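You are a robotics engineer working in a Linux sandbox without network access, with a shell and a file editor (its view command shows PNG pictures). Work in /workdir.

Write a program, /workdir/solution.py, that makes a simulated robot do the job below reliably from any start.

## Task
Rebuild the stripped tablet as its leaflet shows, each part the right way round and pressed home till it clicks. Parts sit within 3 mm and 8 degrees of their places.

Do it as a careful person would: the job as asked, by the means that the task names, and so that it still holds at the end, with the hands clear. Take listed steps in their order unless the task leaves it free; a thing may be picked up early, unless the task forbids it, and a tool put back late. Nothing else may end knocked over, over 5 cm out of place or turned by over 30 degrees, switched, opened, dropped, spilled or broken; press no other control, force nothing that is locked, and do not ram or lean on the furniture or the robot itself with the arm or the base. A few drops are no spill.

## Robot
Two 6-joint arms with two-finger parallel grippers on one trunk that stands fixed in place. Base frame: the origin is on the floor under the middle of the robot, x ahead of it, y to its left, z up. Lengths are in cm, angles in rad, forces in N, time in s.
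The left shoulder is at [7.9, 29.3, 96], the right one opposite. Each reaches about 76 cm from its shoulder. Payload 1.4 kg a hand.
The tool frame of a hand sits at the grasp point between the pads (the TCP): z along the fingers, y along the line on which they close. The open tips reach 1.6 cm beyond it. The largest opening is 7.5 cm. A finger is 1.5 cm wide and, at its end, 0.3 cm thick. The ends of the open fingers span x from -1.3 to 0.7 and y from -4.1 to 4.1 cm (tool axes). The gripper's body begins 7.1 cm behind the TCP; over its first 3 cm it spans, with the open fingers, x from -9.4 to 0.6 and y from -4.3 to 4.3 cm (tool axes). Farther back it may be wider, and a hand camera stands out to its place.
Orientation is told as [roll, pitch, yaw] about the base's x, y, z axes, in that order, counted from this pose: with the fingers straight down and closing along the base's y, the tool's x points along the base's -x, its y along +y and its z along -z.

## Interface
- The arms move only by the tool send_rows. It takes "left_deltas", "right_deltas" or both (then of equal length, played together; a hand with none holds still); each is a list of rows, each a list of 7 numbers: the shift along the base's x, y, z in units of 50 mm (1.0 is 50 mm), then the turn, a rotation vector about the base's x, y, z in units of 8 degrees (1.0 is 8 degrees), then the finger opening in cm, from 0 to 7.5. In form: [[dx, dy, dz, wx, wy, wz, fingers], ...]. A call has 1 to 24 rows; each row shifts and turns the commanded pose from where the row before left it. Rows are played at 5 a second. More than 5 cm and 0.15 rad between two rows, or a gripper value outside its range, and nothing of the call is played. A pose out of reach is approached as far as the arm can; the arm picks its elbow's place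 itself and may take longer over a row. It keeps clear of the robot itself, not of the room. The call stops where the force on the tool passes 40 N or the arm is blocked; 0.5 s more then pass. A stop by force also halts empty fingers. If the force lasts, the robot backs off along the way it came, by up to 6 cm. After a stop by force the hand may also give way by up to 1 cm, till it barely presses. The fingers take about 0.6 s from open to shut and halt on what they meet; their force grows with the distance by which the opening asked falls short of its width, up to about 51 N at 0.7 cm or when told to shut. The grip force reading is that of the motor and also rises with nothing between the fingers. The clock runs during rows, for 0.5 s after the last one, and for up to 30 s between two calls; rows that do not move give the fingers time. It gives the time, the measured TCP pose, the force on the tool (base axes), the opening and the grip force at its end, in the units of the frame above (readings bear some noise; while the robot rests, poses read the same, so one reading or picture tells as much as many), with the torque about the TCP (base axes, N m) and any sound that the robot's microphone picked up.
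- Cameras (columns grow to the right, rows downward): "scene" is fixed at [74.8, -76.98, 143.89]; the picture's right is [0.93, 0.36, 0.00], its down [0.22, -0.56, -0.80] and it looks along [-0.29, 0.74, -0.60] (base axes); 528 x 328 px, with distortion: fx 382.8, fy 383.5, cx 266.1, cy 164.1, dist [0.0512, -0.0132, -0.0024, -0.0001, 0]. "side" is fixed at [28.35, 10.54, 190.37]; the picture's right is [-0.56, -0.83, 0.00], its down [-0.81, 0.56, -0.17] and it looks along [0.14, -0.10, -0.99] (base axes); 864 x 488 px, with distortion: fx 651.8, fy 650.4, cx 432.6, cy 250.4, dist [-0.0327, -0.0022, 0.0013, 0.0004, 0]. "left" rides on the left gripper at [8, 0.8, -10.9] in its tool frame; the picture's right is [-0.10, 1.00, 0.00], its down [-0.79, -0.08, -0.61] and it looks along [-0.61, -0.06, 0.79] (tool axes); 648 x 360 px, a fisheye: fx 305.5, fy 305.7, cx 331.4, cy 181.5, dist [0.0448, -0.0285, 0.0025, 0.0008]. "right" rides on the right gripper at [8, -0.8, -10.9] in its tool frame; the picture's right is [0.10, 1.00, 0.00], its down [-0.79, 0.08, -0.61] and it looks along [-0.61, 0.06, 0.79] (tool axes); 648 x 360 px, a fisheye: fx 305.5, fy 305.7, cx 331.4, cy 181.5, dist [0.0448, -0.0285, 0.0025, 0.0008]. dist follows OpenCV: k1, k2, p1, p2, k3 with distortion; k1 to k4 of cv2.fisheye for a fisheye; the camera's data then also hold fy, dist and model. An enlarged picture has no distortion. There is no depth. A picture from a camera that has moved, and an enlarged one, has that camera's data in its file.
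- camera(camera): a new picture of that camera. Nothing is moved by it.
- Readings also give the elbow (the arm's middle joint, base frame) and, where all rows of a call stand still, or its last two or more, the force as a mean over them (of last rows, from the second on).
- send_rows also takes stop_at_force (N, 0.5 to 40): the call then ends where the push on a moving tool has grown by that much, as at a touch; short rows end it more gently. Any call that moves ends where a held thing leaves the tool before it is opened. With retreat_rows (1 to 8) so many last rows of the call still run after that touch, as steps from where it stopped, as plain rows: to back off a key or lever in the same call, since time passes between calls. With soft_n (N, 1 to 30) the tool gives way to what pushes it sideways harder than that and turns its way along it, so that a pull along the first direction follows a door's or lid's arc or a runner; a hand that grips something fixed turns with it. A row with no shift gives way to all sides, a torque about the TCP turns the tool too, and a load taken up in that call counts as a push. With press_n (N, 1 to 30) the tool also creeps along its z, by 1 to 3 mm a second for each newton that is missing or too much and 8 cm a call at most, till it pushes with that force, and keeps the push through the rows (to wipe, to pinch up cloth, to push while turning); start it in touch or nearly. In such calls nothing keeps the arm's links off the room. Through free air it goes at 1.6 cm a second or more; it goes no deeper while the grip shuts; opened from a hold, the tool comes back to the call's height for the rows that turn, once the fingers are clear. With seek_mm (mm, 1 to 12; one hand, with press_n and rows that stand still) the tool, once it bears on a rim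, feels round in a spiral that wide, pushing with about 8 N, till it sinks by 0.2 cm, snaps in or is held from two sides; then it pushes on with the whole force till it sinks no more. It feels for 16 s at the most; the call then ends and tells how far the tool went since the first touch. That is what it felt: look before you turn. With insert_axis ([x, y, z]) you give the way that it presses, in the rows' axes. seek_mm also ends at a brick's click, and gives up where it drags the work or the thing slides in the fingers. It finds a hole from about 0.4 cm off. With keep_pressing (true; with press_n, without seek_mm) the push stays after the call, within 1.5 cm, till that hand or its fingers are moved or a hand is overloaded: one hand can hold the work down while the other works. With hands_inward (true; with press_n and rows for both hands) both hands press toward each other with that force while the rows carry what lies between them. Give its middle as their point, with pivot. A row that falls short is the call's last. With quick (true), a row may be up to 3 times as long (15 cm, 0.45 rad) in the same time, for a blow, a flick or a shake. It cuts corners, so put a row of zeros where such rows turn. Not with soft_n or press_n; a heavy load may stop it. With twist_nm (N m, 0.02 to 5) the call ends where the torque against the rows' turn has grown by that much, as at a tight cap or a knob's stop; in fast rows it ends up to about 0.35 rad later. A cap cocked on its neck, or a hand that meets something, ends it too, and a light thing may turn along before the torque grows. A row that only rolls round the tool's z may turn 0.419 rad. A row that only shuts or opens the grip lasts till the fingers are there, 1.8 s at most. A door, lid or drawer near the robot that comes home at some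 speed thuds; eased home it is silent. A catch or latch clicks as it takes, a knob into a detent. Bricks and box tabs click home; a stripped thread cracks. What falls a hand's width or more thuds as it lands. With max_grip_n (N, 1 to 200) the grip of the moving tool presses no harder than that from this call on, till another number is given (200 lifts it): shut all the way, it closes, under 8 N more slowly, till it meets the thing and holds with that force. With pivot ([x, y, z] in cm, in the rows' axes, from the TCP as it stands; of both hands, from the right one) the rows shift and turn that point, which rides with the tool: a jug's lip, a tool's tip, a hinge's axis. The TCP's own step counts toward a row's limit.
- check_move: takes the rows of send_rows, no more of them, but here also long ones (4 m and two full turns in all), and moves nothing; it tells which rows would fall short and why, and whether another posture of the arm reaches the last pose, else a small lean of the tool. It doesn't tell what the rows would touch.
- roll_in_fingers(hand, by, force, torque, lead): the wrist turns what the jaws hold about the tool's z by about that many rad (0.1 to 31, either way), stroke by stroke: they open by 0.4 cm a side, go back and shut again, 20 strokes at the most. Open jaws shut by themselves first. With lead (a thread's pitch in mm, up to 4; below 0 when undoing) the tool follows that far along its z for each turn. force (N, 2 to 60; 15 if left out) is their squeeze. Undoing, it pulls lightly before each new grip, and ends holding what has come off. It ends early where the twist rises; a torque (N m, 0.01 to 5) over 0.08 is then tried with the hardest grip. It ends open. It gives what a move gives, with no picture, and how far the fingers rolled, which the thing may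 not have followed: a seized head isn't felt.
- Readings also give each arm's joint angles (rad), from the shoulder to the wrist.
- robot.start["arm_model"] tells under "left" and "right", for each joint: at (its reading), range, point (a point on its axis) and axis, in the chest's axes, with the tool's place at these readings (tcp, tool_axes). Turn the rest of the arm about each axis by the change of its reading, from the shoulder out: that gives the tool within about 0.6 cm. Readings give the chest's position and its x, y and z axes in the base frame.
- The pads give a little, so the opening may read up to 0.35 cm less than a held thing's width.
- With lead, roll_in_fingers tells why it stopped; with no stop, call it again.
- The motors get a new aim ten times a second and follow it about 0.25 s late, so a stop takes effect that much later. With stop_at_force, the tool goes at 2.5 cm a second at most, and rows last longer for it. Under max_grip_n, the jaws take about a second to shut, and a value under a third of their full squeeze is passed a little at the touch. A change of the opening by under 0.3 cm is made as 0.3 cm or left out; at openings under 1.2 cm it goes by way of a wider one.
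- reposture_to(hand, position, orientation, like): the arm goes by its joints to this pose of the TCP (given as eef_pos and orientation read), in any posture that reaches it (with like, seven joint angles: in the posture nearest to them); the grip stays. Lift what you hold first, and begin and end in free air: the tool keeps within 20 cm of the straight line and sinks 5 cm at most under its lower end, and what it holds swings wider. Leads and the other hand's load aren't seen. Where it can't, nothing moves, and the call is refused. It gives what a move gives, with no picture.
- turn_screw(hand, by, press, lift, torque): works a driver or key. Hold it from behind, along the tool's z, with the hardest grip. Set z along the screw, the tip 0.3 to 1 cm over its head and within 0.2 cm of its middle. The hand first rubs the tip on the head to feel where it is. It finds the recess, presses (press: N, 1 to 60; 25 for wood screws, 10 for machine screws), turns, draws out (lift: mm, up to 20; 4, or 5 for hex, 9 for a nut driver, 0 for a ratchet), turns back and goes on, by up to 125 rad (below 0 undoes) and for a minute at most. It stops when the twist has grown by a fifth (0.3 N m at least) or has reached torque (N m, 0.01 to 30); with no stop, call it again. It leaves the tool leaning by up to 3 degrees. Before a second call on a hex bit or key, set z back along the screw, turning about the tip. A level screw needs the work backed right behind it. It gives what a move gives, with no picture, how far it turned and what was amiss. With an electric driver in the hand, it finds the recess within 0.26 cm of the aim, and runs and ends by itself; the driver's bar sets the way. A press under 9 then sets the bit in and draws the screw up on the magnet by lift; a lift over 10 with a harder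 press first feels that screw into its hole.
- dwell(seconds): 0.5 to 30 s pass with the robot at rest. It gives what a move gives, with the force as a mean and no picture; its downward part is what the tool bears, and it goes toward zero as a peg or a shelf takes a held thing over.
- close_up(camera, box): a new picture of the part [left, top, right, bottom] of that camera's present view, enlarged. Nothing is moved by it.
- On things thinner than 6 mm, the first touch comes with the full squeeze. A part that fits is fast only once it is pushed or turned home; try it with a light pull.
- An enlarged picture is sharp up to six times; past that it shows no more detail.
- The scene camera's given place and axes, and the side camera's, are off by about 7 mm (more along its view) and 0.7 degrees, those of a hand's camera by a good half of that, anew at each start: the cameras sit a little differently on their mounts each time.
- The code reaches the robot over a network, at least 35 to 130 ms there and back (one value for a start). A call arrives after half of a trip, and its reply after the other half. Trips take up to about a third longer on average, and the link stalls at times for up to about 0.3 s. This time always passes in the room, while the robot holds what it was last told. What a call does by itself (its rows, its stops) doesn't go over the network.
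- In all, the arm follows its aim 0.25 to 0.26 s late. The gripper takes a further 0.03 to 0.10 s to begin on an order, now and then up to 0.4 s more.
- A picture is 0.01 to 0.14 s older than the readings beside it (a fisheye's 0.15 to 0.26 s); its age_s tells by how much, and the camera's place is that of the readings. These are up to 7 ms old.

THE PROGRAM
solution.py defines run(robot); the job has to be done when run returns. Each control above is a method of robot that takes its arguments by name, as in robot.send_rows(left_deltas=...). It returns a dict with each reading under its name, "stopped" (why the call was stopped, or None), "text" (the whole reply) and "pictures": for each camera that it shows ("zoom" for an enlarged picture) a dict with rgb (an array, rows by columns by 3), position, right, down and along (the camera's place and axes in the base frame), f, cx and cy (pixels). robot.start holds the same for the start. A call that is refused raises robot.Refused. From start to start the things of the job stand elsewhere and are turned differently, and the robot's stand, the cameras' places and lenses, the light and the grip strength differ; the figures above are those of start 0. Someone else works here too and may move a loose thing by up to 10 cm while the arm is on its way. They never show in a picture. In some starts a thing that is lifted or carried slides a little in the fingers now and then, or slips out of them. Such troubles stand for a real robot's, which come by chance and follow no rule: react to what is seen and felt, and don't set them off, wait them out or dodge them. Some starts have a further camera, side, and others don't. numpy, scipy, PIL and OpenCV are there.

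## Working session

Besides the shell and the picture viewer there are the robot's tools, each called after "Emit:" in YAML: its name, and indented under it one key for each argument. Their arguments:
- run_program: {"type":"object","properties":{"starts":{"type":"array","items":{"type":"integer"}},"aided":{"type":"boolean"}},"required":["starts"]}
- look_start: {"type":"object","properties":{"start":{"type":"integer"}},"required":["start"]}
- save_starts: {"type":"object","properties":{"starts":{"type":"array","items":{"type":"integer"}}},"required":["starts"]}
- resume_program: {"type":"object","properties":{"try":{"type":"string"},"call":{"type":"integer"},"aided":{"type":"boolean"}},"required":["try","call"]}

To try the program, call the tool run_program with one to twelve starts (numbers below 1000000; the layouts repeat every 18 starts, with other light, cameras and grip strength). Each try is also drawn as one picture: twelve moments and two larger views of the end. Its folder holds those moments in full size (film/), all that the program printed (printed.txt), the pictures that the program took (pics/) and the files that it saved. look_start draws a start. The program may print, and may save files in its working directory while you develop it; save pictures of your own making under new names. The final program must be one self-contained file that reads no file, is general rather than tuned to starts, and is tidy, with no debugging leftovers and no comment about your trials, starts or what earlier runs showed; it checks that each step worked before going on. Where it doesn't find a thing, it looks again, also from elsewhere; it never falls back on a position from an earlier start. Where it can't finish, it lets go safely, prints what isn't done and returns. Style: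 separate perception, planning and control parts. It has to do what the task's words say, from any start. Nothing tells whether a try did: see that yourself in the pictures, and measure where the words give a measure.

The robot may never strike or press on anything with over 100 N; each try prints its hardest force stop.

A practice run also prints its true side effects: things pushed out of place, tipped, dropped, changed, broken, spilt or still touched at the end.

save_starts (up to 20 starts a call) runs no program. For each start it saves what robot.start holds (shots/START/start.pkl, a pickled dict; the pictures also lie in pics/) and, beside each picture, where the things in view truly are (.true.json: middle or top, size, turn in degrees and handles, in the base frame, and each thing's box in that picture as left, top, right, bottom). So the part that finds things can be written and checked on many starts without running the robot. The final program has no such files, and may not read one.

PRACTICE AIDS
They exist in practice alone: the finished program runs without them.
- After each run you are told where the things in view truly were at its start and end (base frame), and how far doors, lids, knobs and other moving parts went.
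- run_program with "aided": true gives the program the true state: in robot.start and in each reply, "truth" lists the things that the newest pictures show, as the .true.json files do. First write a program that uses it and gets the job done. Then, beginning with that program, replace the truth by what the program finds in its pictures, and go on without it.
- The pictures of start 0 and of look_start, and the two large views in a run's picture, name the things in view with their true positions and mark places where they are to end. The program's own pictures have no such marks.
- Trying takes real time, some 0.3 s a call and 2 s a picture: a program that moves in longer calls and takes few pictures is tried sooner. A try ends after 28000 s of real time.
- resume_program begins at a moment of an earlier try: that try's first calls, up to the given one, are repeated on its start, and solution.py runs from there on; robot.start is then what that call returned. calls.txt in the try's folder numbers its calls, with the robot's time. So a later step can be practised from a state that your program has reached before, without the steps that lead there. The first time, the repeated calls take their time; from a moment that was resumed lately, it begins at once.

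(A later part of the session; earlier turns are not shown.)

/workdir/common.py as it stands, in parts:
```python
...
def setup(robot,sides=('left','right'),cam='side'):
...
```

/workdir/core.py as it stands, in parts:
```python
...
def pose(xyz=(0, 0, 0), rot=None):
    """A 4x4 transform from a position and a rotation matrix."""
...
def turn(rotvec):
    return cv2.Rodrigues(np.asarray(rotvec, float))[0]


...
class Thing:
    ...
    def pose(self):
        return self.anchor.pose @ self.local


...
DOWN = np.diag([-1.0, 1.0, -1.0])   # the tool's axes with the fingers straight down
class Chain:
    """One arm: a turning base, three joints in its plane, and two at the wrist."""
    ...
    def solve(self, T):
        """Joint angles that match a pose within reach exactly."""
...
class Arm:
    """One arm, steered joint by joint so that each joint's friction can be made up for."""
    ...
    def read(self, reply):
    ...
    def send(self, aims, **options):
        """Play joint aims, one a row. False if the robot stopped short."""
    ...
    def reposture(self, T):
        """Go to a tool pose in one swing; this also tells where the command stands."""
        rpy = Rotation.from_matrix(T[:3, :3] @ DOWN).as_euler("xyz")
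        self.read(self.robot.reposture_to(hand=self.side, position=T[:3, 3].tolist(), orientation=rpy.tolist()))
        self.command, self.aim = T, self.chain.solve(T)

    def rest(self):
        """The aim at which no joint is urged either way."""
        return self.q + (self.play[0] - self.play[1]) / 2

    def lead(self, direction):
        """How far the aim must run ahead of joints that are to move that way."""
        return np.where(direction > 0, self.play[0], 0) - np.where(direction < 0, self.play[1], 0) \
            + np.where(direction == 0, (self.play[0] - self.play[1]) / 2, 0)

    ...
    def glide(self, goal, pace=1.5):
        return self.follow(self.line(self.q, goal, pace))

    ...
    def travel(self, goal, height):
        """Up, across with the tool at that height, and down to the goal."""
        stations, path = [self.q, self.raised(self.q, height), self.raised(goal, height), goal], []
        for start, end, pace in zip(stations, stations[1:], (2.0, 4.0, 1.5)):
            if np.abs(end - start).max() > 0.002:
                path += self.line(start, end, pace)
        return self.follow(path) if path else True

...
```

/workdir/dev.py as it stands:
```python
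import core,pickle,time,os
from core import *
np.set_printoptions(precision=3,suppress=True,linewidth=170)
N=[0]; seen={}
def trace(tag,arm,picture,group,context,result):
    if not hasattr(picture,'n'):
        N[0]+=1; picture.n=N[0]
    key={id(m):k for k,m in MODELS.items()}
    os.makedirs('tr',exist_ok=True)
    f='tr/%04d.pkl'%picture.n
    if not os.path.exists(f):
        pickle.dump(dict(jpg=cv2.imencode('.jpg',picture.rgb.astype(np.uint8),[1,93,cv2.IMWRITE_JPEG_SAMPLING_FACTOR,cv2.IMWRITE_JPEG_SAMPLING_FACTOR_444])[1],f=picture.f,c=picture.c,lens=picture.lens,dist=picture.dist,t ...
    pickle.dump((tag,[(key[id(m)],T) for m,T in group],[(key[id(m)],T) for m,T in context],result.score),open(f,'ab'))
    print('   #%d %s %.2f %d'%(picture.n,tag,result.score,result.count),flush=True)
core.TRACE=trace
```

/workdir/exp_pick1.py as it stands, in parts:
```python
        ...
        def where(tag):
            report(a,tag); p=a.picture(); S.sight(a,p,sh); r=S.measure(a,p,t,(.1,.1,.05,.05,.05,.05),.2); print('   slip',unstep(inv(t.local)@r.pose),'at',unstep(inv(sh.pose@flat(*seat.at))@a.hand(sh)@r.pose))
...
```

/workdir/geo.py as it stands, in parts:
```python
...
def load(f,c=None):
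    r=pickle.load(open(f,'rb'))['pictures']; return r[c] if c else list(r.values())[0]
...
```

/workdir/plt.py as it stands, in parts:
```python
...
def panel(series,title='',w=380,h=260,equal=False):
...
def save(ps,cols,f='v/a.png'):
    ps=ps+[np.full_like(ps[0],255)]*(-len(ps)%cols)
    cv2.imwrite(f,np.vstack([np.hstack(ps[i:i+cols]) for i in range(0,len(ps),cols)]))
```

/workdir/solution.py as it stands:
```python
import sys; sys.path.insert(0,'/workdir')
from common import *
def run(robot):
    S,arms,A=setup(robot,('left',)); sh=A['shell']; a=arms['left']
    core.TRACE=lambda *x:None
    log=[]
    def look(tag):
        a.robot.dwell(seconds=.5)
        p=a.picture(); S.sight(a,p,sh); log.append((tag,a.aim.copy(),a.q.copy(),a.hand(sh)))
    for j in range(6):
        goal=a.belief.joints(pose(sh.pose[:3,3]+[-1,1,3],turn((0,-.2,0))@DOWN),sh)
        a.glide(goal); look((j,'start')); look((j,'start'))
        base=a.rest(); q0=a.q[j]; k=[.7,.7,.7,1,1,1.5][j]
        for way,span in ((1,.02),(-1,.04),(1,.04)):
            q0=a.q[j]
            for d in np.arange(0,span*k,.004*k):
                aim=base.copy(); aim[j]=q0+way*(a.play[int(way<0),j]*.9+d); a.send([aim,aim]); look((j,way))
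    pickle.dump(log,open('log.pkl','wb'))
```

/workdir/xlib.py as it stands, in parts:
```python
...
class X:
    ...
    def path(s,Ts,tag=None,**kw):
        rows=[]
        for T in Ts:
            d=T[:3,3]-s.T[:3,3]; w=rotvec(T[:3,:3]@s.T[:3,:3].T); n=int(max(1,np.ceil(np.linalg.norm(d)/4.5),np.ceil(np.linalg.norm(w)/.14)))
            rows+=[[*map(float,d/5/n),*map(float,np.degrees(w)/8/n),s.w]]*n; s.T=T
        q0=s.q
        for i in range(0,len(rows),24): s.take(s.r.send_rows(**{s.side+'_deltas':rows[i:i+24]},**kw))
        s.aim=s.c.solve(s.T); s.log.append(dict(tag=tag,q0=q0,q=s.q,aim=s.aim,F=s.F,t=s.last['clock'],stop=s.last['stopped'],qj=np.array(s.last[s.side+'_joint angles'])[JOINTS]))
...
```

View /workdir/v/a.png

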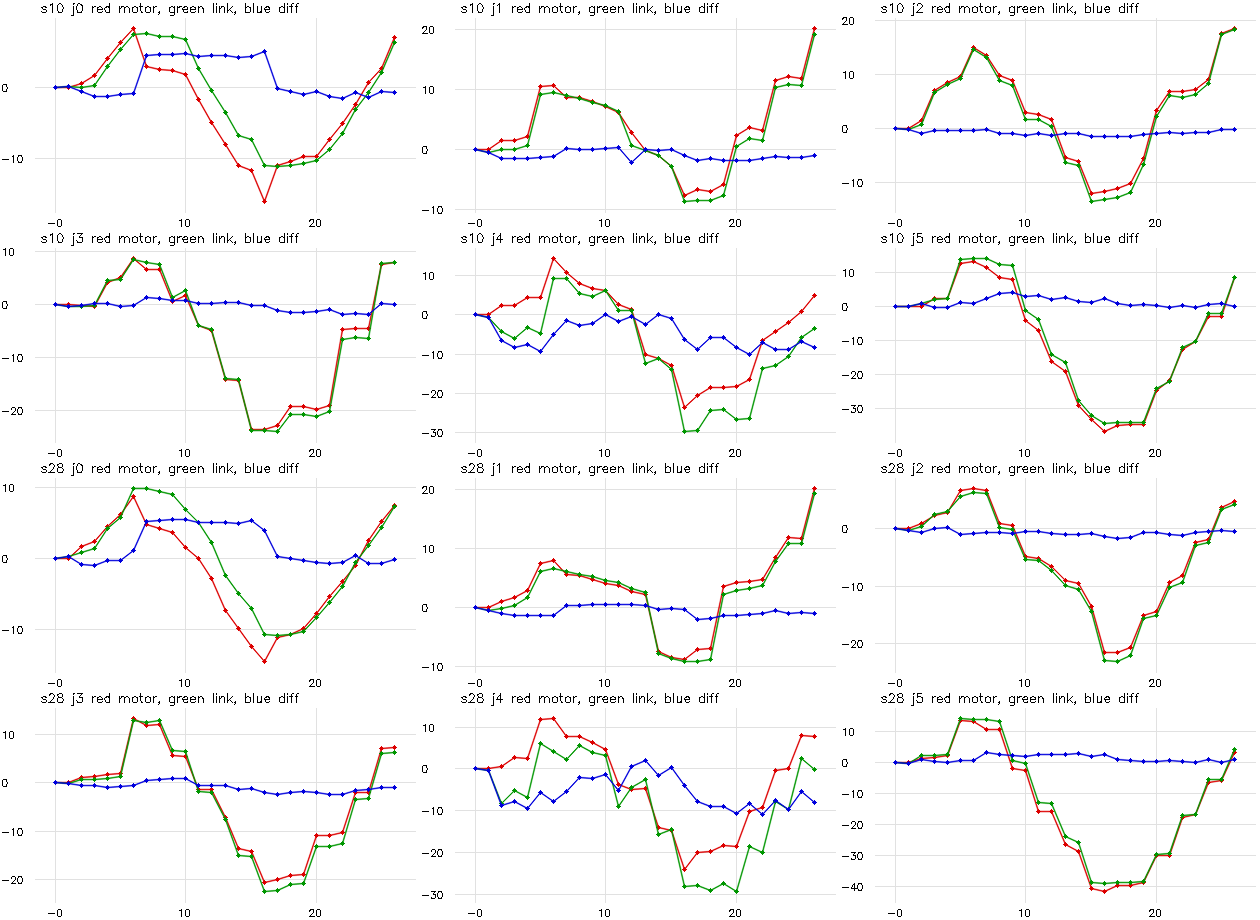

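```bash
cd /workdir; ls -l --time-style=full-iso solution.py runs/011_start10 runs/011_start28 | cut -c30-; ls -l --time-style=full-iso runs/011_start*/tr | cut -c30-
python - <<'E'
from core import *
import pickle
np.set_printoptions(precision=2,suppress=True,linewidth=200)
C=Chain(pickle.load(open('shots/10/start.pkl','rb')),'left'); print(C.points,C.axes,C.tool,C.limits)
E
```

```text
 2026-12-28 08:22:38.869010317 +0000 solution.py



661 1970-01-01 00:00:00.000000000 +0000 calls.txt
096 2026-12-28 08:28:24.830574935 +0000 film
298 1970-01-01 00:00:00.000000000 +0000 film.png
958 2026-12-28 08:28:15.350574481 +0000 log.pkl
384 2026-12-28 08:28:15.233317988 +0000 pics
 56 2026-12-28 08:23:11.257967580 +0000 printed.txt
831 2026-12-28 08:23:04.053665845 +0000 solution.py
096 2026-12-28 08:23:11.254559944 +0000 tr



670 1970-01-01 00:00:00.000000000 +0000 calls.txt
096 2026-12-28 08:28:33.382575343 +0000 film
081 1970-01-01 00:00:00.000000000 +0000 film.png
958 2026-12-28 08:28:24.477453173 +0000 log.pkl
288 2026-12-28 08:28:24.369893173 +0000 pics
 56 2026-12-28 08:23:11.745530707 +0000 printed.txt
831 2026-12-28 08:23:04.606089828 +0000 solution.py
096 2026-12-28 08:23:11.742559967 +0000 tr


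22 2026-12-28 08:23:11.257967580 +0000 0001.pkl



4 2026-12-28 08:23:11.745530707 +0000 0001.pkl
[[  6.    29.99  91.92]
 [  8.    29.99  96.01]
 [  7.99  29.98 122.41]
 [  1.99  29.99 146.91]
 [ -1.95  29.99 154.3 ]
 [  1.99  26.45 154.3 ]] [[ 0.  0. -1.]
 [ 0.  1.  0.]
 [ 0.  1.  0.]
 [ 0.  1.  0.]
 [-1.  0.  0.]
 [ 0.  1. -0.]] [[  1.     0.    -0.     6.39]
 [ -0.     0.    -1.    13.35]
 [ -0.     1.     0.   154.3 ]
 [  0.     0.     0.     1.  ]] [[-2.58  3.02]
 [-1.54  2.06]
 [ 0.03  3.05]
 [-1.54  1.54]
 [ 0.03  3.11]
 [-2.06  2.06]]
```

```bash
cd /workdir; cat t4.py; python - <<'E'
import pickle,numpy as np,json
print(pickle.load(open('layouts.pkl','rb')))
print(open('shots/10/pics/000_side.true.json').read()[:900] if __import__('os').path.exists('shots/10/pics/000_side.true.json') else __import__('os').listdir('shots/10'))
E
```

```text
from vt import *
import json
st=pickle.load(open('shots/0/start.pkl','rb'))
C={s:Chain(st,s) for s in ('left','right')}
if __name__=='__main__':
  for s,c in C.items():
    for k in range(3):
        q=np.random.uniform([-1,0,.5,0,1,-2],[1,1,2,1,2,2]); print(np.abs(c.inverse(c.forward(q))[0]-q).max(),np.abs(c.solve(c.forward(q))-q).max())
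L=pickle.load(open('layouts.pkl','rb'))
NAMES={'tablet main board':'main board','tablet socket board':'socket board','large shield can':'large can','small shield can':'small can','copper heat sink':'heat sink','tablet ribbon':'ribbon','vibration motor':'motor','tablet speaker':'speaker','tablet battery':'battery'}
def truth(s):
    import glob
    out={}
    for f in glob.glob(f'shots/{s}/pics/*.true.json'):
        for t in json.load(open(f))['things']: out[(NAMES.get(t['name'],t['name']),tuple(t['centre']))]=flat(*t['centre'][:2],t['foot_top_z'][0],np.radians(t['yaw']))
    return [(k[0],T) for k,T in out.items()]
def tool(P,k,beta,rho):
    return P@pose((0,0,1.6),turn((0,0,k*np.pi/2))@turn((np.radians(rho),0,0))@turn((0,-np.radians(beta),0))@DOWN)@np.eye(4)
def best(kind,poses,side):
    w,h=MODELS[kind].size[:2]
    if kind=='cover': w,h=2.5,9
    opts=[]
    for rho in (0,5,-5,10,-10,15,-15,20,-20,25,-25,30,-30):
      for beta in (0,10,-10,20,-20,30,35,40):
        for k in range(4):
            if (h if k%2==0 else w)>6.5: continue
            if all(C[side].inverse(tool(P,k,beta,rho))[1]>.7 for P in poses): opts.append((abs(rho)*3+abs(beta),k,beta,rho))
      if opts and abs(rho)*3>min(opts)[0]: break
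    return min(opts) if opts else None
if __name__=='__main__':
  for s in range(18):
    S=levelled(L[s]['shell'],74.55); T=truth(s)+[('cover',levelled(L[s]['cover'],76))]; row=[]
    for seat in SEATS:
        P=[P for k,P in T if k==seat.kind]
        if not P: continue
        P=P[0]; G=S@flat(*seat.at)
        o=[(best(seat.kind,[P,G],side),side) for side in C]; o=[x for x in o if x[0]]
        f=lambda o:'%s%d/%d'%(min(o)[1][0],min(o)[0][2],min(o)[0][3]) if o else 'NONE'
        txt=f(o)
        if not o or min(o)[0][0]>=30:
            a,b=[[(x,side) for side in C for x in [best(seat.kind,[Q],side)] if x] for Q in (P,G)]
            txt+='[%s>%s]'%(f(a),f(b))
        row.append(seat.kind[:2]+seat.kind.split()[-1][:1]+':'+txt)
    print(s,S[:2,3].round(0),' '.join(row),flush=True)
{0: {'shell': array([[ 8.23808601e-03,  9.99965079e-01, -1.40519025e-03,
         5.30421768e+01],
       [-9.99942839e-01,  8.24746447e-03,  6.80431115e-03,
         1.21998442e+01],
       [ 6.81566280e-03,  1.34905543e-03,  9.99975863e-01,
         7.44092416e+01],
       [ 0.00000000e+00,  0.00000000e+00,  0.00000000e+00,
         1.00000000e+00]]), 'cover': array([[-8.50106330e-02, -9.96380027e-01, -1.83030914e-04,
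         6.48139614e+01],
       [ 9.96352162e-01, -8.50096269e-02,  7.46546522e-03,
         4.24926055e+01],
       [-7.45399983e-03,  4.52280677e-04,  9.99972116e-01,
         7.41137283e+01],
       [ 0.00000000e+00,  0.00000000e+00,  0.00000000e+00,
         1.00000000e+00]])}, 1: {'shell': array([[-8.22450860e-03,  9.99953315e-01,  5.07191650e-03,
         3.82686606e+01],
       [-9.99964022e-01, -8.23491810e-03,  2.03492335e-03,
         7.80343543e+00],
       [ 2.07659517e-03, -5.05499778e-03,  9.99985067e-01,
         7.41252631e+01],
       [ 0.00000000e+00,  0.00000000e+00,  0.00000000e+00,
         1.00000000e+00]]), 'cover': array([[ 2.41684296e-01,  9.70349647e-01,  3.20362713e-03,
         4.96203108e+01],
       [-9.70353830e-01,  2.41677720e-01,  2.30741419e-03,
         3.47082241e+01],
       [ 1.46475324e-03, -3.66631763e-03,  9.99992206e-01,
         7.40504224e+01],
       [ 0.00000000e+00,  0.00000000e+00,  0.00000000e+00,
         1.00000000e+00]])}, 2: {'shell': array([[ 7.79707282e-03,  9.99969176e-01, -9.22886129e-04,
         5.72640276e+01],
       [-9.99961743e-01,  7.79334921e-03, -3.97181990e-03,
         1.90629206e-02],
       [-3.96450510e-03,  9.53819391e-04,  9.99991686e-01,
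         7.46311997e+01],
       [ 0.00000000e+00,  0.00000000e+00,  0.00000000e+00,
         1.00000000e+00]]), 'cover': array([[ 2.79273858e-02,  9.99609746e-01,  6.45347416e-04,
         7.49590065e+01],
       [-9.99609816e-01,  2.79277160e-02, -5.08447615e-04,
         2.83398177e+01],
       [-5.26272271e-04, -6.30895999e-04,  9.99999663e-01,
         7.41764426e+01],
       [ 0.00000000e+00,  0.00000000e+00,  0.00000000e+00,
         1.00000000e+00]])}, 3: {'shell': array([[ 1.46578558e-03,  9.99993755e-01,  3.21585238e-03,
         4.88088529e+01],
       [-9.99997618e-01,  1.47097778e-03, -1.61279374e-03,
        -1.56727313e+00],
       [-1.61751412e-03, -3.21348071e-03,  9.99993529e-01,
         7.43915941e+01],
       [ 0.00000000e+00,  0.00000000e+00,  0.00000000e+00,
         1.00000000e+00]]), 'cover': array([[ 2.28018414e-01,  9.73656321e-01, -9.85605858e-04,
         5.92239468e+01],
       [-9.73638285e-01,  2.28020202e-01,  5.93938347e-03,
         3.86531769e+01],
       [ 6.00765630e-03, -3.94665200e-04,  9.99981876e-01,
         7.41090810e+01],
       [ 0.00000000e+00,  0.00000000e+00,  0.00000000e+00,
         1.00000000e+00]])}, 4: {'shell': array([[ 3.45844371e-03,  9.99994012e-01,  1.23025207e-04,
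         5.33010621e+01],
       [-9.99991873e-01,  3.45818134e-03,  2.07250799e-03,
         7.91034369e+00],
       [ 2.07207013e-03, -1.30191860e-04,  9.99997845e-01,
         7.45216345e+01],
       [ 0.00000000e+00,  0.00000000e+00,  0.00000000e+00,
         1.00000000e+00]]), 'cover': array([[-9.41505656e-01, -3.36973017e-01,  4.03543553e-03,
         6.85035971e+01],
       [ 3.36987745e-01, -9.41501398e-01,  3.79171930e-03,
         3.83736562e+01],
       [ 2.52166111e-03,  4.92981749e-03,  9.99984669e-01,
         7.42066395e+01],
       [ 0.00000000e+00,  0.00000000e+00,  0.00000000e+00,
         1.00000000e+00]])}, 5: {'shell': array([[-4.88415052e-03,  9.99969855e-01,  6.03600087e-03,
         4.29934196e+01],
       [-9.99964883e-01, -4.84284169e-03, -6.83951288e-03,
        -1.14595350e+00],
       [-6.81007531e-03, -6.06919412e-03,  9.99958393e-01,
         7.41431301e+01],
       [ 0.00000000e+00,  0.00000000e+00,  0.00000000e+00,
         1.00000000e+00]]), 'cover': array([[ 2.47836259e-01,  9.68801883e-01,  3.17663011e-04,
         5.45316312e+01],
       [-9.68799278e-01,  2.47836334e-01, -2.26048211e-03,
         3.10435215e+01],
       [-2.26868776e-03,  2.52477734e-04,  9.99997395e-01,
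         7.42471586e+01],
       [ 0.00000000e+00,  0.00000000e+00,  0.00000000e+00,
         1.00000000e+00]])}, 6: {'shell': array([[ 3.41699914e-03,  9.99993827e-01,  8.19022139e-04,
         4.87385116e+01],
       [-9.99993652e-01,  3.41782374e-03, -1.00753692e-03,
         2.93524118e+00],
       [-1.01032998e-03, -8.15574187e-04,  9.99999157e-01,
         7.44979299e+01],
       [ 0.00000000e+00,  0.00000000e+00,  0.00000000e+00,
         1.00000000e+00]]), 'cover': array([[ 9.37037074e-01,  3.49229798e-01,  2.65524605e-04,
         6.08124847e+01],
       [-3.49228836e-01,  9.37032075e-01,  3.17961392e-03,
         3.91333389e+01],
       [ 8.61610853e-04, -3.07214497e-03,  9.99994910e-01,
         7.41903605e+01],
       [ 0.00000000e+00,  0.00000000e+00,  0.00000000e+00,
         1.00000000e+00]])}, 7: {'shell': array([[-1.14842068e-02,  9.99933232e-01, -1.28235061e-03,
         4.30399542e+01],
       [-9.99910281e-01, -1.14750812e-02,  6.91027079e-03,
         1.52355307e+01],
       [ 6.89509433e-03,  1.36159454e-03,  9.99975302e-01,
         7.46903404e+01],
       [ 0.00000000e+00,  0.00000000e+00,  0.00000000e+00,
         1.00000000e+00]]), 'cover': array([[-2.88066947e-01, -9.57609475e-01, -1.23582690e-03,
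         5.64721199e+01],
       [ 9.57595436e-01, -2.88069428e-01,  5.19483675e-03,
         5.03934489e+01],
       [-5.33062884e-03,  3.13038564e-04,  9.99985743e-01,
         7.42736640e+01],
       [ 0.00000000e+00,  0.00000000e+00,  0.00000000e+00,
         1.00000000e+00]])}, 8: {'shell': array([[ 3.72599690e-03,  9.99992630e-01, -9.26106221e-04,
         4.30994929e+01],
       [-9.99992710e-01,  3.72522081e-03, -8.38332674e-04,
         3.71484446e+00],
       [-8.34876545e-04,  9.29223095e-04,  9.99999220e-01,
         7.44617732e+01],
       [ 0.00000000e+00,  0.00000000e+00,  0.00000000e+00,
         1.00000000e+00]]), 'cover': array([[-9.43361454e-01,  3.31665800e-01, -8.18320569e-03,
         5.76114156e+01],
       [-3.31673657e-01, -9.43394091e-01, -4.17079653e-04,
         3.68971307e+01],
       [-7.85831895e-03,  2.32069689e-03,  9.99966430e-01,
         7.43908696e+01],
       [ 0.00000000e+00,  0.00000000e+00,  0.00000000e+00,
         1.00000000e+00]])}, 9: {'shell': array([[-5.84240515e-03,  9.99978675e-01,  2.91826592e-03,
         3.88990994e+01],
       [-9.99982520e-01, -5.83972440e-03, -9.26288377e-04,
         2.90787871e+00],
       [-9.09226755e-04, -2.92362666e-03,  9.99995313e-01,
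         7.43033169e+01],
       [ 0.00000000e+00,  0.00000000e+00,  0.00000000e+00,
         1.00000000e+00]]), 'cover': array([[-2.29417210e-01,  9.73309040e-01,  6.10379283e-03,
         5.64421272e+01],
       [-9.73318922e-01, -2.29437867e-01,  2.92253079e-03,
         3.61733256e+01],
       [ 4.24496684e-03, -5.27045820e-03,  9.99977101e-01,
         7.39215573e+01],
       [ 0.00000000e+00,  0.00000000e+00,  0.00000000e+00,
         1.00000000e+00]])}, 10: {'shell': array([[-3.97889231e-04,  9.99979382e-01,  6.40915523e-03,
         3.88610567e+01],
       [-9.99998841e-01, -4.07300493e-04,  1.46717089e-03,
         7.98843246e+00],
       [ 1.46975109e-03, -6.40856403e-03,  9.99978385e-01,
         7.40798795e+01],
       [ 0.00000000e+00,  0.00000000e+00,  0.00000000e+00,
         1.00000000e+00]]), 'cover': array([[ 3.56406930e-02,  9.99363023e-01,  1.81350251e-03,
         5.00773972e+01],
       [-9.99363111e-01,  3.56437823e-02, -1.70066520e-03,
         3.70242127e+01],
       [-1.76422200e-03, -1.75173463e-03,  9.99996909e-01,
         7.41739573e+01],
       [ 0.00000000e+00,  0.00000000e+00,  0.00000000e+00,
         1.00000000e+00]])}, 11: {'shell': array([[ 8.61798101e-03,  9.99942037e-01,  6.45385442e-03,
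         5.69500587e+01],
       [-9.99940699e-01,  8.57463718e-03,  6.71378323e-03,
         3.47541379e+00],
       [ 6.65805462e-03, -6.51133095e-03,  9.99956635e-01,
         7.43198245e+01],
       [ 0.00000000e+00,  0.00000000e+00,  0.00000000e+00,
         1.00000000e+00]]), 'cover': array([[ 8.32119162e-02,  9.96529651e-01,  2.10527036e-03,
         6.88427114e+01],
       [-9.96529133e-01,  8.32065465e-02,  2.52132326e-03,
         4.01634149e+01],
       [ 2.33740111e-03, -2.30776739e-03,  9.99994605e-01,
         7.40463484e+01],
       [ 0.00000000e+00,  0.00000000e+00,  0.00000000e+00,
         1.00000000e+00]])}, 12: {'shell': array([[ 3.04990696e-03,  9.99987952e-01,  3.84635866e-03,
         4.82956395e+01],
       [-9.99995110e-01,  3.04722572e-03,  7.02755016e-04,
         1.25024202e+01],
       [ 6.91025826e-04, -3.84848319e-03,  9.99992356e-01,
         7.45334454e+01],
       [ 0.00000000e+00,  0.00000000e+00,  0.00000000e+00,
         1.00000000e+00]]), 'cover': array([[ 3.28090364e-01,  9.44646190e-01, -5.36959485e-04,
         6.16641801e+01],
       [-9.44646295e-01,  3.28090476e-01,  1.32135933e-04,
         4.32046353e+01],
       [ 3.00992999e-04,  4.63884261e-04,  9.99999847e-01,
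         7.42049092e+01],
       [ 0.00000000e+00,  0.00000000e+00,  0.00000000e+00,
         1.00000000e+00]])}, 13: {'shell': array([[ 2.07457326e-03,  9.99996375e-01,  1.71614127e-03,
         5.34677982e+01],
       [-9.99996798e-01,  2.07705553e-03, -1.44590657e-03,
         3.87743773e+00],
       [-1.44946585e-03, -1.71313614e-03,  9.99997482e-01,
         7.43928613e+01],
       [ 0.00000000e+00,  0.00000000e+00,  0.00000000e+00,
         1.00000000e+00]]), 'cover': array([[-4.08748671e-02, -9.99163915e-01,  8.46641407e-04,
         6.31754008e+01],
       [ 9.99162459e-01, -4.08731633e-02,  1.94042711e-03,
         3.77186027e+01],
       [-1.90419984e-03,  9.25247011e-04,  9.99997759e-01,
         7.41956521e+01],
       [ 0.00000000e+00,  0.00000000e+00,  0.00000000e+00,
         1.00000000e+00]])}, 14: {'shell': array([[-1.57032469e-02,  9.99859970e-01,  5.78351996e-03,
         3.64320470e+01],
       [-9.99865162e-01, -1.56750195e-02, -4.89407969e-03,
         1.66283949e+01],
       [-4.80273758e-03, -5.85959306e-03,  9.99971299e-01,
         7.43305519e+01],
       [ 0.00000000e+00,  0.00000000e+00,  0.00000000e+00,
         1.00000000e+00]]), 'cover': array([[ 1.13641242e-01,  9.93510626e-01,  4.72264567e-03,
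         4.79138683e+01],
       [-9.93511193e-01,  1.13660756e-01, -4.09163194e-03,
         4.53448062e+01],
       [-4.60185928e-03, -4.22702320e-03,  9.99980477e-01,
         7.39400400e+01],
       [ 0.00000000e+00,  0.00000000e+00,  0.00000000e+00,
         1.00000000e+00]])}, 15: {'shell': array([[ 1.71020869e-03,  9.99997832e-01,  1.18834801e-03,
         5.37739885e+01],
       [-9.99998468e-01,  1.71064989e-03, -3.70354039e-04,
         1.83338065e+01],
       [-3.72386084e-04, -1.18771280e-03,  9.99999225e-01,
         7.44535531e+01],
       [ 0.00000000e+00,  0.00000000e+00,  0.00000000e+00,
         1.00000000e+00]]), 'cover': array([[ 9.31171502e-01, -3.64566788e-01,  3.26955191e-03,
         6.42917008e+01],
       [ 3.64580508e-01,  9.31152032e-01, -6.07834195e-03,
         5.15937728e+01],
       [-8.28488298e-04,  6.85199370e-03,  9.99976182e-01,
         7.39728663e+01],
       [ 0.00000000e+00,  0.00000000e+00,  0.00000000e+00,
         1.00000000e+00]])}, 16: {'shell': array([[ 1.28121581e-03,  9.99988074e-01,  4.71270908e-03,
         3.96373068e+01],
       [-9.99958207e-01,  1.32380987e-03, -9.04613751e-03,
         1.36920837e+01],
       [-9.05226836e-03, -4.70092206e-03,  9.99947978e-01,
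         7.42843410e+01],
       [ 0.00000000e+00,  0.00000000e+00,  0.00000000e+00,
         1.00000000e+00]]), 'cover': array([[-6.98973416e-02,  9.97551673e-01,  2.24086915e-03,
         4.79679791e+01],
       [-9.97553850e-01, -6.98952867e-02, -9.82699952e-04,
         4.52157547e+01],
       [-8.23667789e-04, -2.30407577e-03,  9.99997006e-01,
         7.41638444e+01],
       [ 0.00000000e+00,  0.00000000e+00,  0.00000000e+00,
         1.00000000e+00]])}, 17: {'shell': array([[-4.12156591e-03,  9.99988207e-01,  2.56870731e-03,
         5.21976480e+01],
       [-9.99977323e-01, -4.10781262e-03, -5.33663849e-03,
        -3.03501196e-01],
       [-5.32602379e-03, -2.59064436e-03,  9.99982461e-01,
         7.43291359e+01],
       [ 0.00000000e+00,  0.00000000e+00,  0.00000000e+00,
         1.00000000e+00]]), 'cover': array([[ 3.82359289e-01, -9.24013602e-01, -4.86203293e-04,
         6.09456895e+01],
       [ 9.24013623e-01,  3.82359446e-01, -2.81320780e-04,
         2.72594685e+01],
       [ 4.45848649e-04, -3.41692853e-04,  9.99999842e-01,
         7.41743883e+01],
       [ 0.00000000e+00,  0.00000000e+00,  0.00000000e+00,
         1.00000000e+00]])}}
{"time_s": 0.0, "things": [{"name": "tablet main board", "centre": [34.0, -19.3, 75.6], "size": [9.2, 4.0, 0.3], "yaw": -82.0, "tilt": 0, "foot_top_z": [75.4, 75.7], "box": [494, 224, 540, 254]}, {"name": "tablet socket board", "centre": [35.4, -29.0, 75.7], "size": [4.4, 1.6, 0.6], "yaw": -82.0, "tilt": 0, "foot_top_z": [75.4, 76.0], "box": [549, 220, 571, 232]}, {"name": "large shield can", "centre": [27.1, -16.8, 75.5], "size": [2.6, 2.2, 0.3], "yaw": -82.0, "tilt": 0, "foot_top_z": [75.4, 75.7], "box": [504, 265, 518, 279]}, {"name": "small shield can", "centre": [27.8, -22.0, 75.5], "size": [1.8, 2.2, 0.3], "yaw": -82.0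, "tilt": 0, "foot_top_z": [75.4, 75.7], "box": [529, 259, 540, 271]}, {"name": "copper heat sink", "centre": [28.8, -28.6, 75.5], "size": [5.6, 2.2, 0.3], "yaw": -82.0, "tilt": 0, "foot_top_z": [75.4, 75.7], "box": [550, 247, 578, 264]}, {"name": "tablet ribbon", "ce
```

```bash
cd /workdir; cat > solution.py <<'E'
import sys; sys.path.insert(0,'/workdir')
from dev import *
def run(robot):
    rng=np.random.default_rng(1); log=[]
    for side,sg in (('left',1),('right',-1)):
        a=Arm(robot,side); a.reposture(a.tool)
        for pi,(xyz,pitch) in enumerate((((38,14*sg,84),0),((60,14*sg,84),.55))):
            goal=a.chain.solve(pose(xyz,turn((0,-pitch,0))@DOWN)); a.travel(goal,88)
            for k in range(8):
                g=goal+rng.choice([-1,1],6)*.025*[1,.5,1,1,1,1]; q0=a.q; a.glide(g); log.append((side,pi,'glide',q0,g,a.aim,a.q,a.play.copy()))
            a.send([a.rest()])
            for k in range(70):
                way=np.where(rng.random(6)<.5+(goal-a.q)/.06,1,-1); size=a.lead(way)+way*rng.uniform(0,.04,6)*[.7,.7,.7,1,1,1]; q0=a.q; rest=a.rest()
                a.send([q0+size,rest]); log.append((side,pi,'pulse',q0,q0+size,a.aim,a.q,a.play.copy()))
        a.travel(a.chain.solve(pose((30,35*sg,90),DOWN)),88)
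    pickle.dump(log,open('log.pkl','wb'))
E
cat > an9.py <<'E'
from core import *
import pickle,plt,glob
np.set_printoptions(precision=1,suppress=True,linewidth=200)
ps=[]; logs=[pickle.load(open(f,'rb')) for f in sorted(glob.glob('runs/012*/log.pkl'))]
for way in (1,-1):
  for j in range(6):
    ser=[]
    for log in logs[:1]:
      for side in('left','right'):
        for pi in(0,1):
            L=[l for l in log if l[:3]==(side,pi,'pulse')]
            x=np.array([(l[4]-l[3])[j]*way-l[7][int(way<0),j] for l in L])*1e3; y=np.array([(l[6]-l[3])[j]*way for l in L])*1e3; k=np.array([(l[4]-l[3])[j]*way>0 for l in L]); o=np.argsort(x[k]); ser.append((x[k][o],y[k][o]))
    ps.append(plt.panel(ser,f'j{j} way {way}',w=420,h=230))
plt.save(ps,3)
for log in logs:
  for side in('left','right'):
    for pi in(0,1):
        L=[l for l in log if l[:3]==(side,pi,'glide')]; print(side,pi,L[-1][7].ravel()*1e3,'glide rms',np.sqrt(np.mean([(l[6]-l[4])**2 for l in L[2:]],0))*1e3)
E
```

```text
(no output)
```

Emit:
run_program:
  starts: [10,28]

```text
start 10: the program ran to its end; ended at 363 s after 324 calls; force stops 0; side effects: none; picture: runs/012_start10/film.png
truly, at the start (base frame, cm): tablet main board middle [34.0, -19.3, 75.6], turned -82.0 degrees; tablet socket board middle [35.4, -29.0, 75.7], turned -82.0 degrees; large shield can middle [27.1, -16.8, 75.5], turned -82.0 degrees; small shield can middle [27.8, -22.0, 75.5], turned -82.0 degrees; copper heat sink middle [28.8, -28.6, 75.5], turned -82.0 degrees; tablet ribbon middle [46.3, -32.1, 75.6], turned -82.0 degrees; rear camera middle [23.2, 46.9, 75.8], turned -89.0 degrees; selfie camera middle [23.3, 42.7, 75.7], turned -89.0 degrees; modem middle [29.8, -35.4, 75.6], turned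 -82.0 degrees; headphone socket middle [23.3, 38.3, 75.7], turned -89.0 degrees; vibration motor middle [36.3, -34.8, 75.6], turned -82.0 degrees; antenna middle [23.4, 33.1, 75.7], turned -89.0 degrees; antenna middle [29.1, 34.8, 75.7], turned -89.0 degrees; tablet speaker middle [29.0, 45.2, 75.8], turned -89.0 degrees; tablet speaker middle [29.1, 40.2, 75.8], turned -89.0 degrees; tablet battery middle [54.2, 4.8, 74.5], turned -64.0 degrees
truly, at the end (base frame, cm): tablet main board middle [34.0, -19.3, 75.6], turned -82.0 degrees; tablet socket board middle [35.4, -29.0, 75.7], turned -82.0 degrees; large shield can middle [27.1, -16.8, 75.5], turned -82.0 degrees; small shield can middle [27.8, -22.0, 75.5], turned -82.0 degrees; copper heat sink middle [28.8, -28.6, 75.5], turned -82.0 degrees; tablet ribbon middle [46.3, -32.1, 75.6], turned -82.0 degrees; rear camera middle [23.2, 46.9, 75.8], turned -89.0 degrees; selfie camera middle [23.3, 42.7, 75.7], turned -89.0 degrees; modem middle [29.8, -35.4, 75.6], turned -82.0 degrees; headphone socket middle [23.3, 38.3, 75.7], turned -89.0 degrees; vibration motor middle [36.3, -34.8, 75.6], turned -82.0 degrees; antenna middle [23.4, 33.1, 75.7], turned -89.0 degrees; antenna middle [29.1, 34.8, 75.7], turned -89.0 degrees; tablet speaker middle [29.0, 45.2, 75.8], turned -89.0 degrees; tablet speaker middle [29.1, 40.2, 75.8], turned -89.0 degrees; tablet battery middle [54.2, 4.8, 74.5], turned -64.0 degrees

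start 28: the program ran to its end; ended at 379 s after 324 calls; force stops 0; side effects: none; picture: runs/012_start28/film.png
truly, at the start (base frame, cm): tablet main board middle [34.0, -19.3, 75.6], turned -82.0 degrees; tablet socket board middle [35.4, -29.0, 75.7], turned -82.0 degrees; large shield can middle [27.1, -16.8, 75.5], turned -82.0 degrees; small shield can middle [27.8, -22.0, 75.5], turned -82.0 degrees; copper heat sink middle [28.8, -28.6, 75.5], turned -82.0 degrees; tablet ribbon middle [46.3, -32.1, 75.6], turned -82.0 degrees; rear camera middle [23.2, 46.9, 75.8], turned -89.0 degrees; selfie camera middle [23.3, 42.7, 75.7], turned -89.0 degrees; modem middle [29.8, -35.4, 75.6], turned -82.0 degrees; headphone socket middle [23.3, 38.3, 75.7], turned -89.0 degrees; vibration motor middle [36.3, -34.8, 75.6], turned -82.0 degrees; antenna middle [23.4, 33.1, 75.7], turned -89.0 degrees; antenna middle [29.1, 34.8, 75.7], turned -89.0 degrees; tablet speaker middle [29.0, 45.2, 75.8], turned -89.0 degrees; tablet speaker middle [29.1, 40.2, 75.8], turned -89.0 degrees; tablet battery middle [54.2, 4.8, 74.5], turned -64.0 degrees
truly, at the end (base frame, cm): tablet main board middle [34.0, -19.3, 75.6], turned -82.0 degrees; tablet socket board middle [35.4, -29.0, 75.7], turned -82.0 degrees; large shield can middle [27.1, -16.8, 75.5], turned -82.0 degrees; small shield can middle [27.8, -22.0, 75.5], turned -82.0 degrees; copper heat sink middle [28.8, -28.6, 75.5], turned -82.0 degrees; tablet ribbon middle [46.3, -32.1, 75.6], turned -82.0 degrees; rear camera middle [23.2, 46.9, 75.8], turned -89.0 degrees; selfie camera middle [23.3, 42.7, 75.7], turned -89.0 degrees; modem middle [29.8, -35.4, 75.6], turned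 -82.0 degrees; headphone socket middle [23.3, 38.3, 75.7], turned -89.0 degrees; vibration motor middle [36.3, -34.8, 75.6], turned -82.0 degrees; antenna middle [23.4, 33.1, 75.7], turned -89.0 degrees; antenna middle [29.1, 34.8, 75.7], turned -89.0 degrees; tablet speaker middle [29.0, 45.2, 75.8], turned -89.0 degrees; tablet speaker middle [29.1, 40.2, 75.8], turned -89.0 degrees; tablet battery middle [54.2, 4.8, 74.5], turned -64.0 degrees
```

```bash
cd /workdir; python an9.py
```

```text
left 0 [ 8.2 25.  12.8 19.8 19.3 14.1  8.2 28.5 20.7 20.6 17.  14.6] glide rms [1.9 2.2 5.9 4.1 2.  2.1]
left 1 [ 6.6 31.3  9.3 21.1 17.2 14.6  9.4 32.  26.6 25.  19.9 16.3] glide rms [1.3 4.8 4.9 6.7 2.2 1.3]
right 0 [ 5.6 24.3 12.6 18.3 19.8  9.6  7.1 28.8 18.5 18.  22.2 13.6] glide rms [2.  4.2 3.6 3.  3.9 2.6]
right 1 [ 6.4 30.9  9.7 20.7 20.8 12.9  7.4 34.8 21.7 18.8 22.2 16.2] glide rms [2.  3.8 4.4 3.7 1.  2.8]
left 0 [ 7.6 27.8 16.3 16.8 18.6 15.7  9.9 28.8 19.9 19.5 17.4 14.8] glide rms [1.8 3.1 4.3 3.1 3.  3.3]
left 1 [ 6.4 26.3 12.8 18.3 18.2 15.9  8.6 35.4 15.  20.5 18.9 15. ] glide rms [1.3 8.7 7.9 5.1 0.8 1.1]
right 0 [ 6.9 25.3 10.1 18.2 19.5 13.3  7.6 31.1 14.8 16.4 19.  15.1] glide rms [2.2 4.1 3.8 1.8 3.1 2.6]
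right 1 [ 5.5 27.1  8.6 20.8 18.2 11.3  7.3 35.1 19.9 20.3 18.3 11.9] glide rms [2.1 2.4 6.  5.7 1.6 2.3]
```

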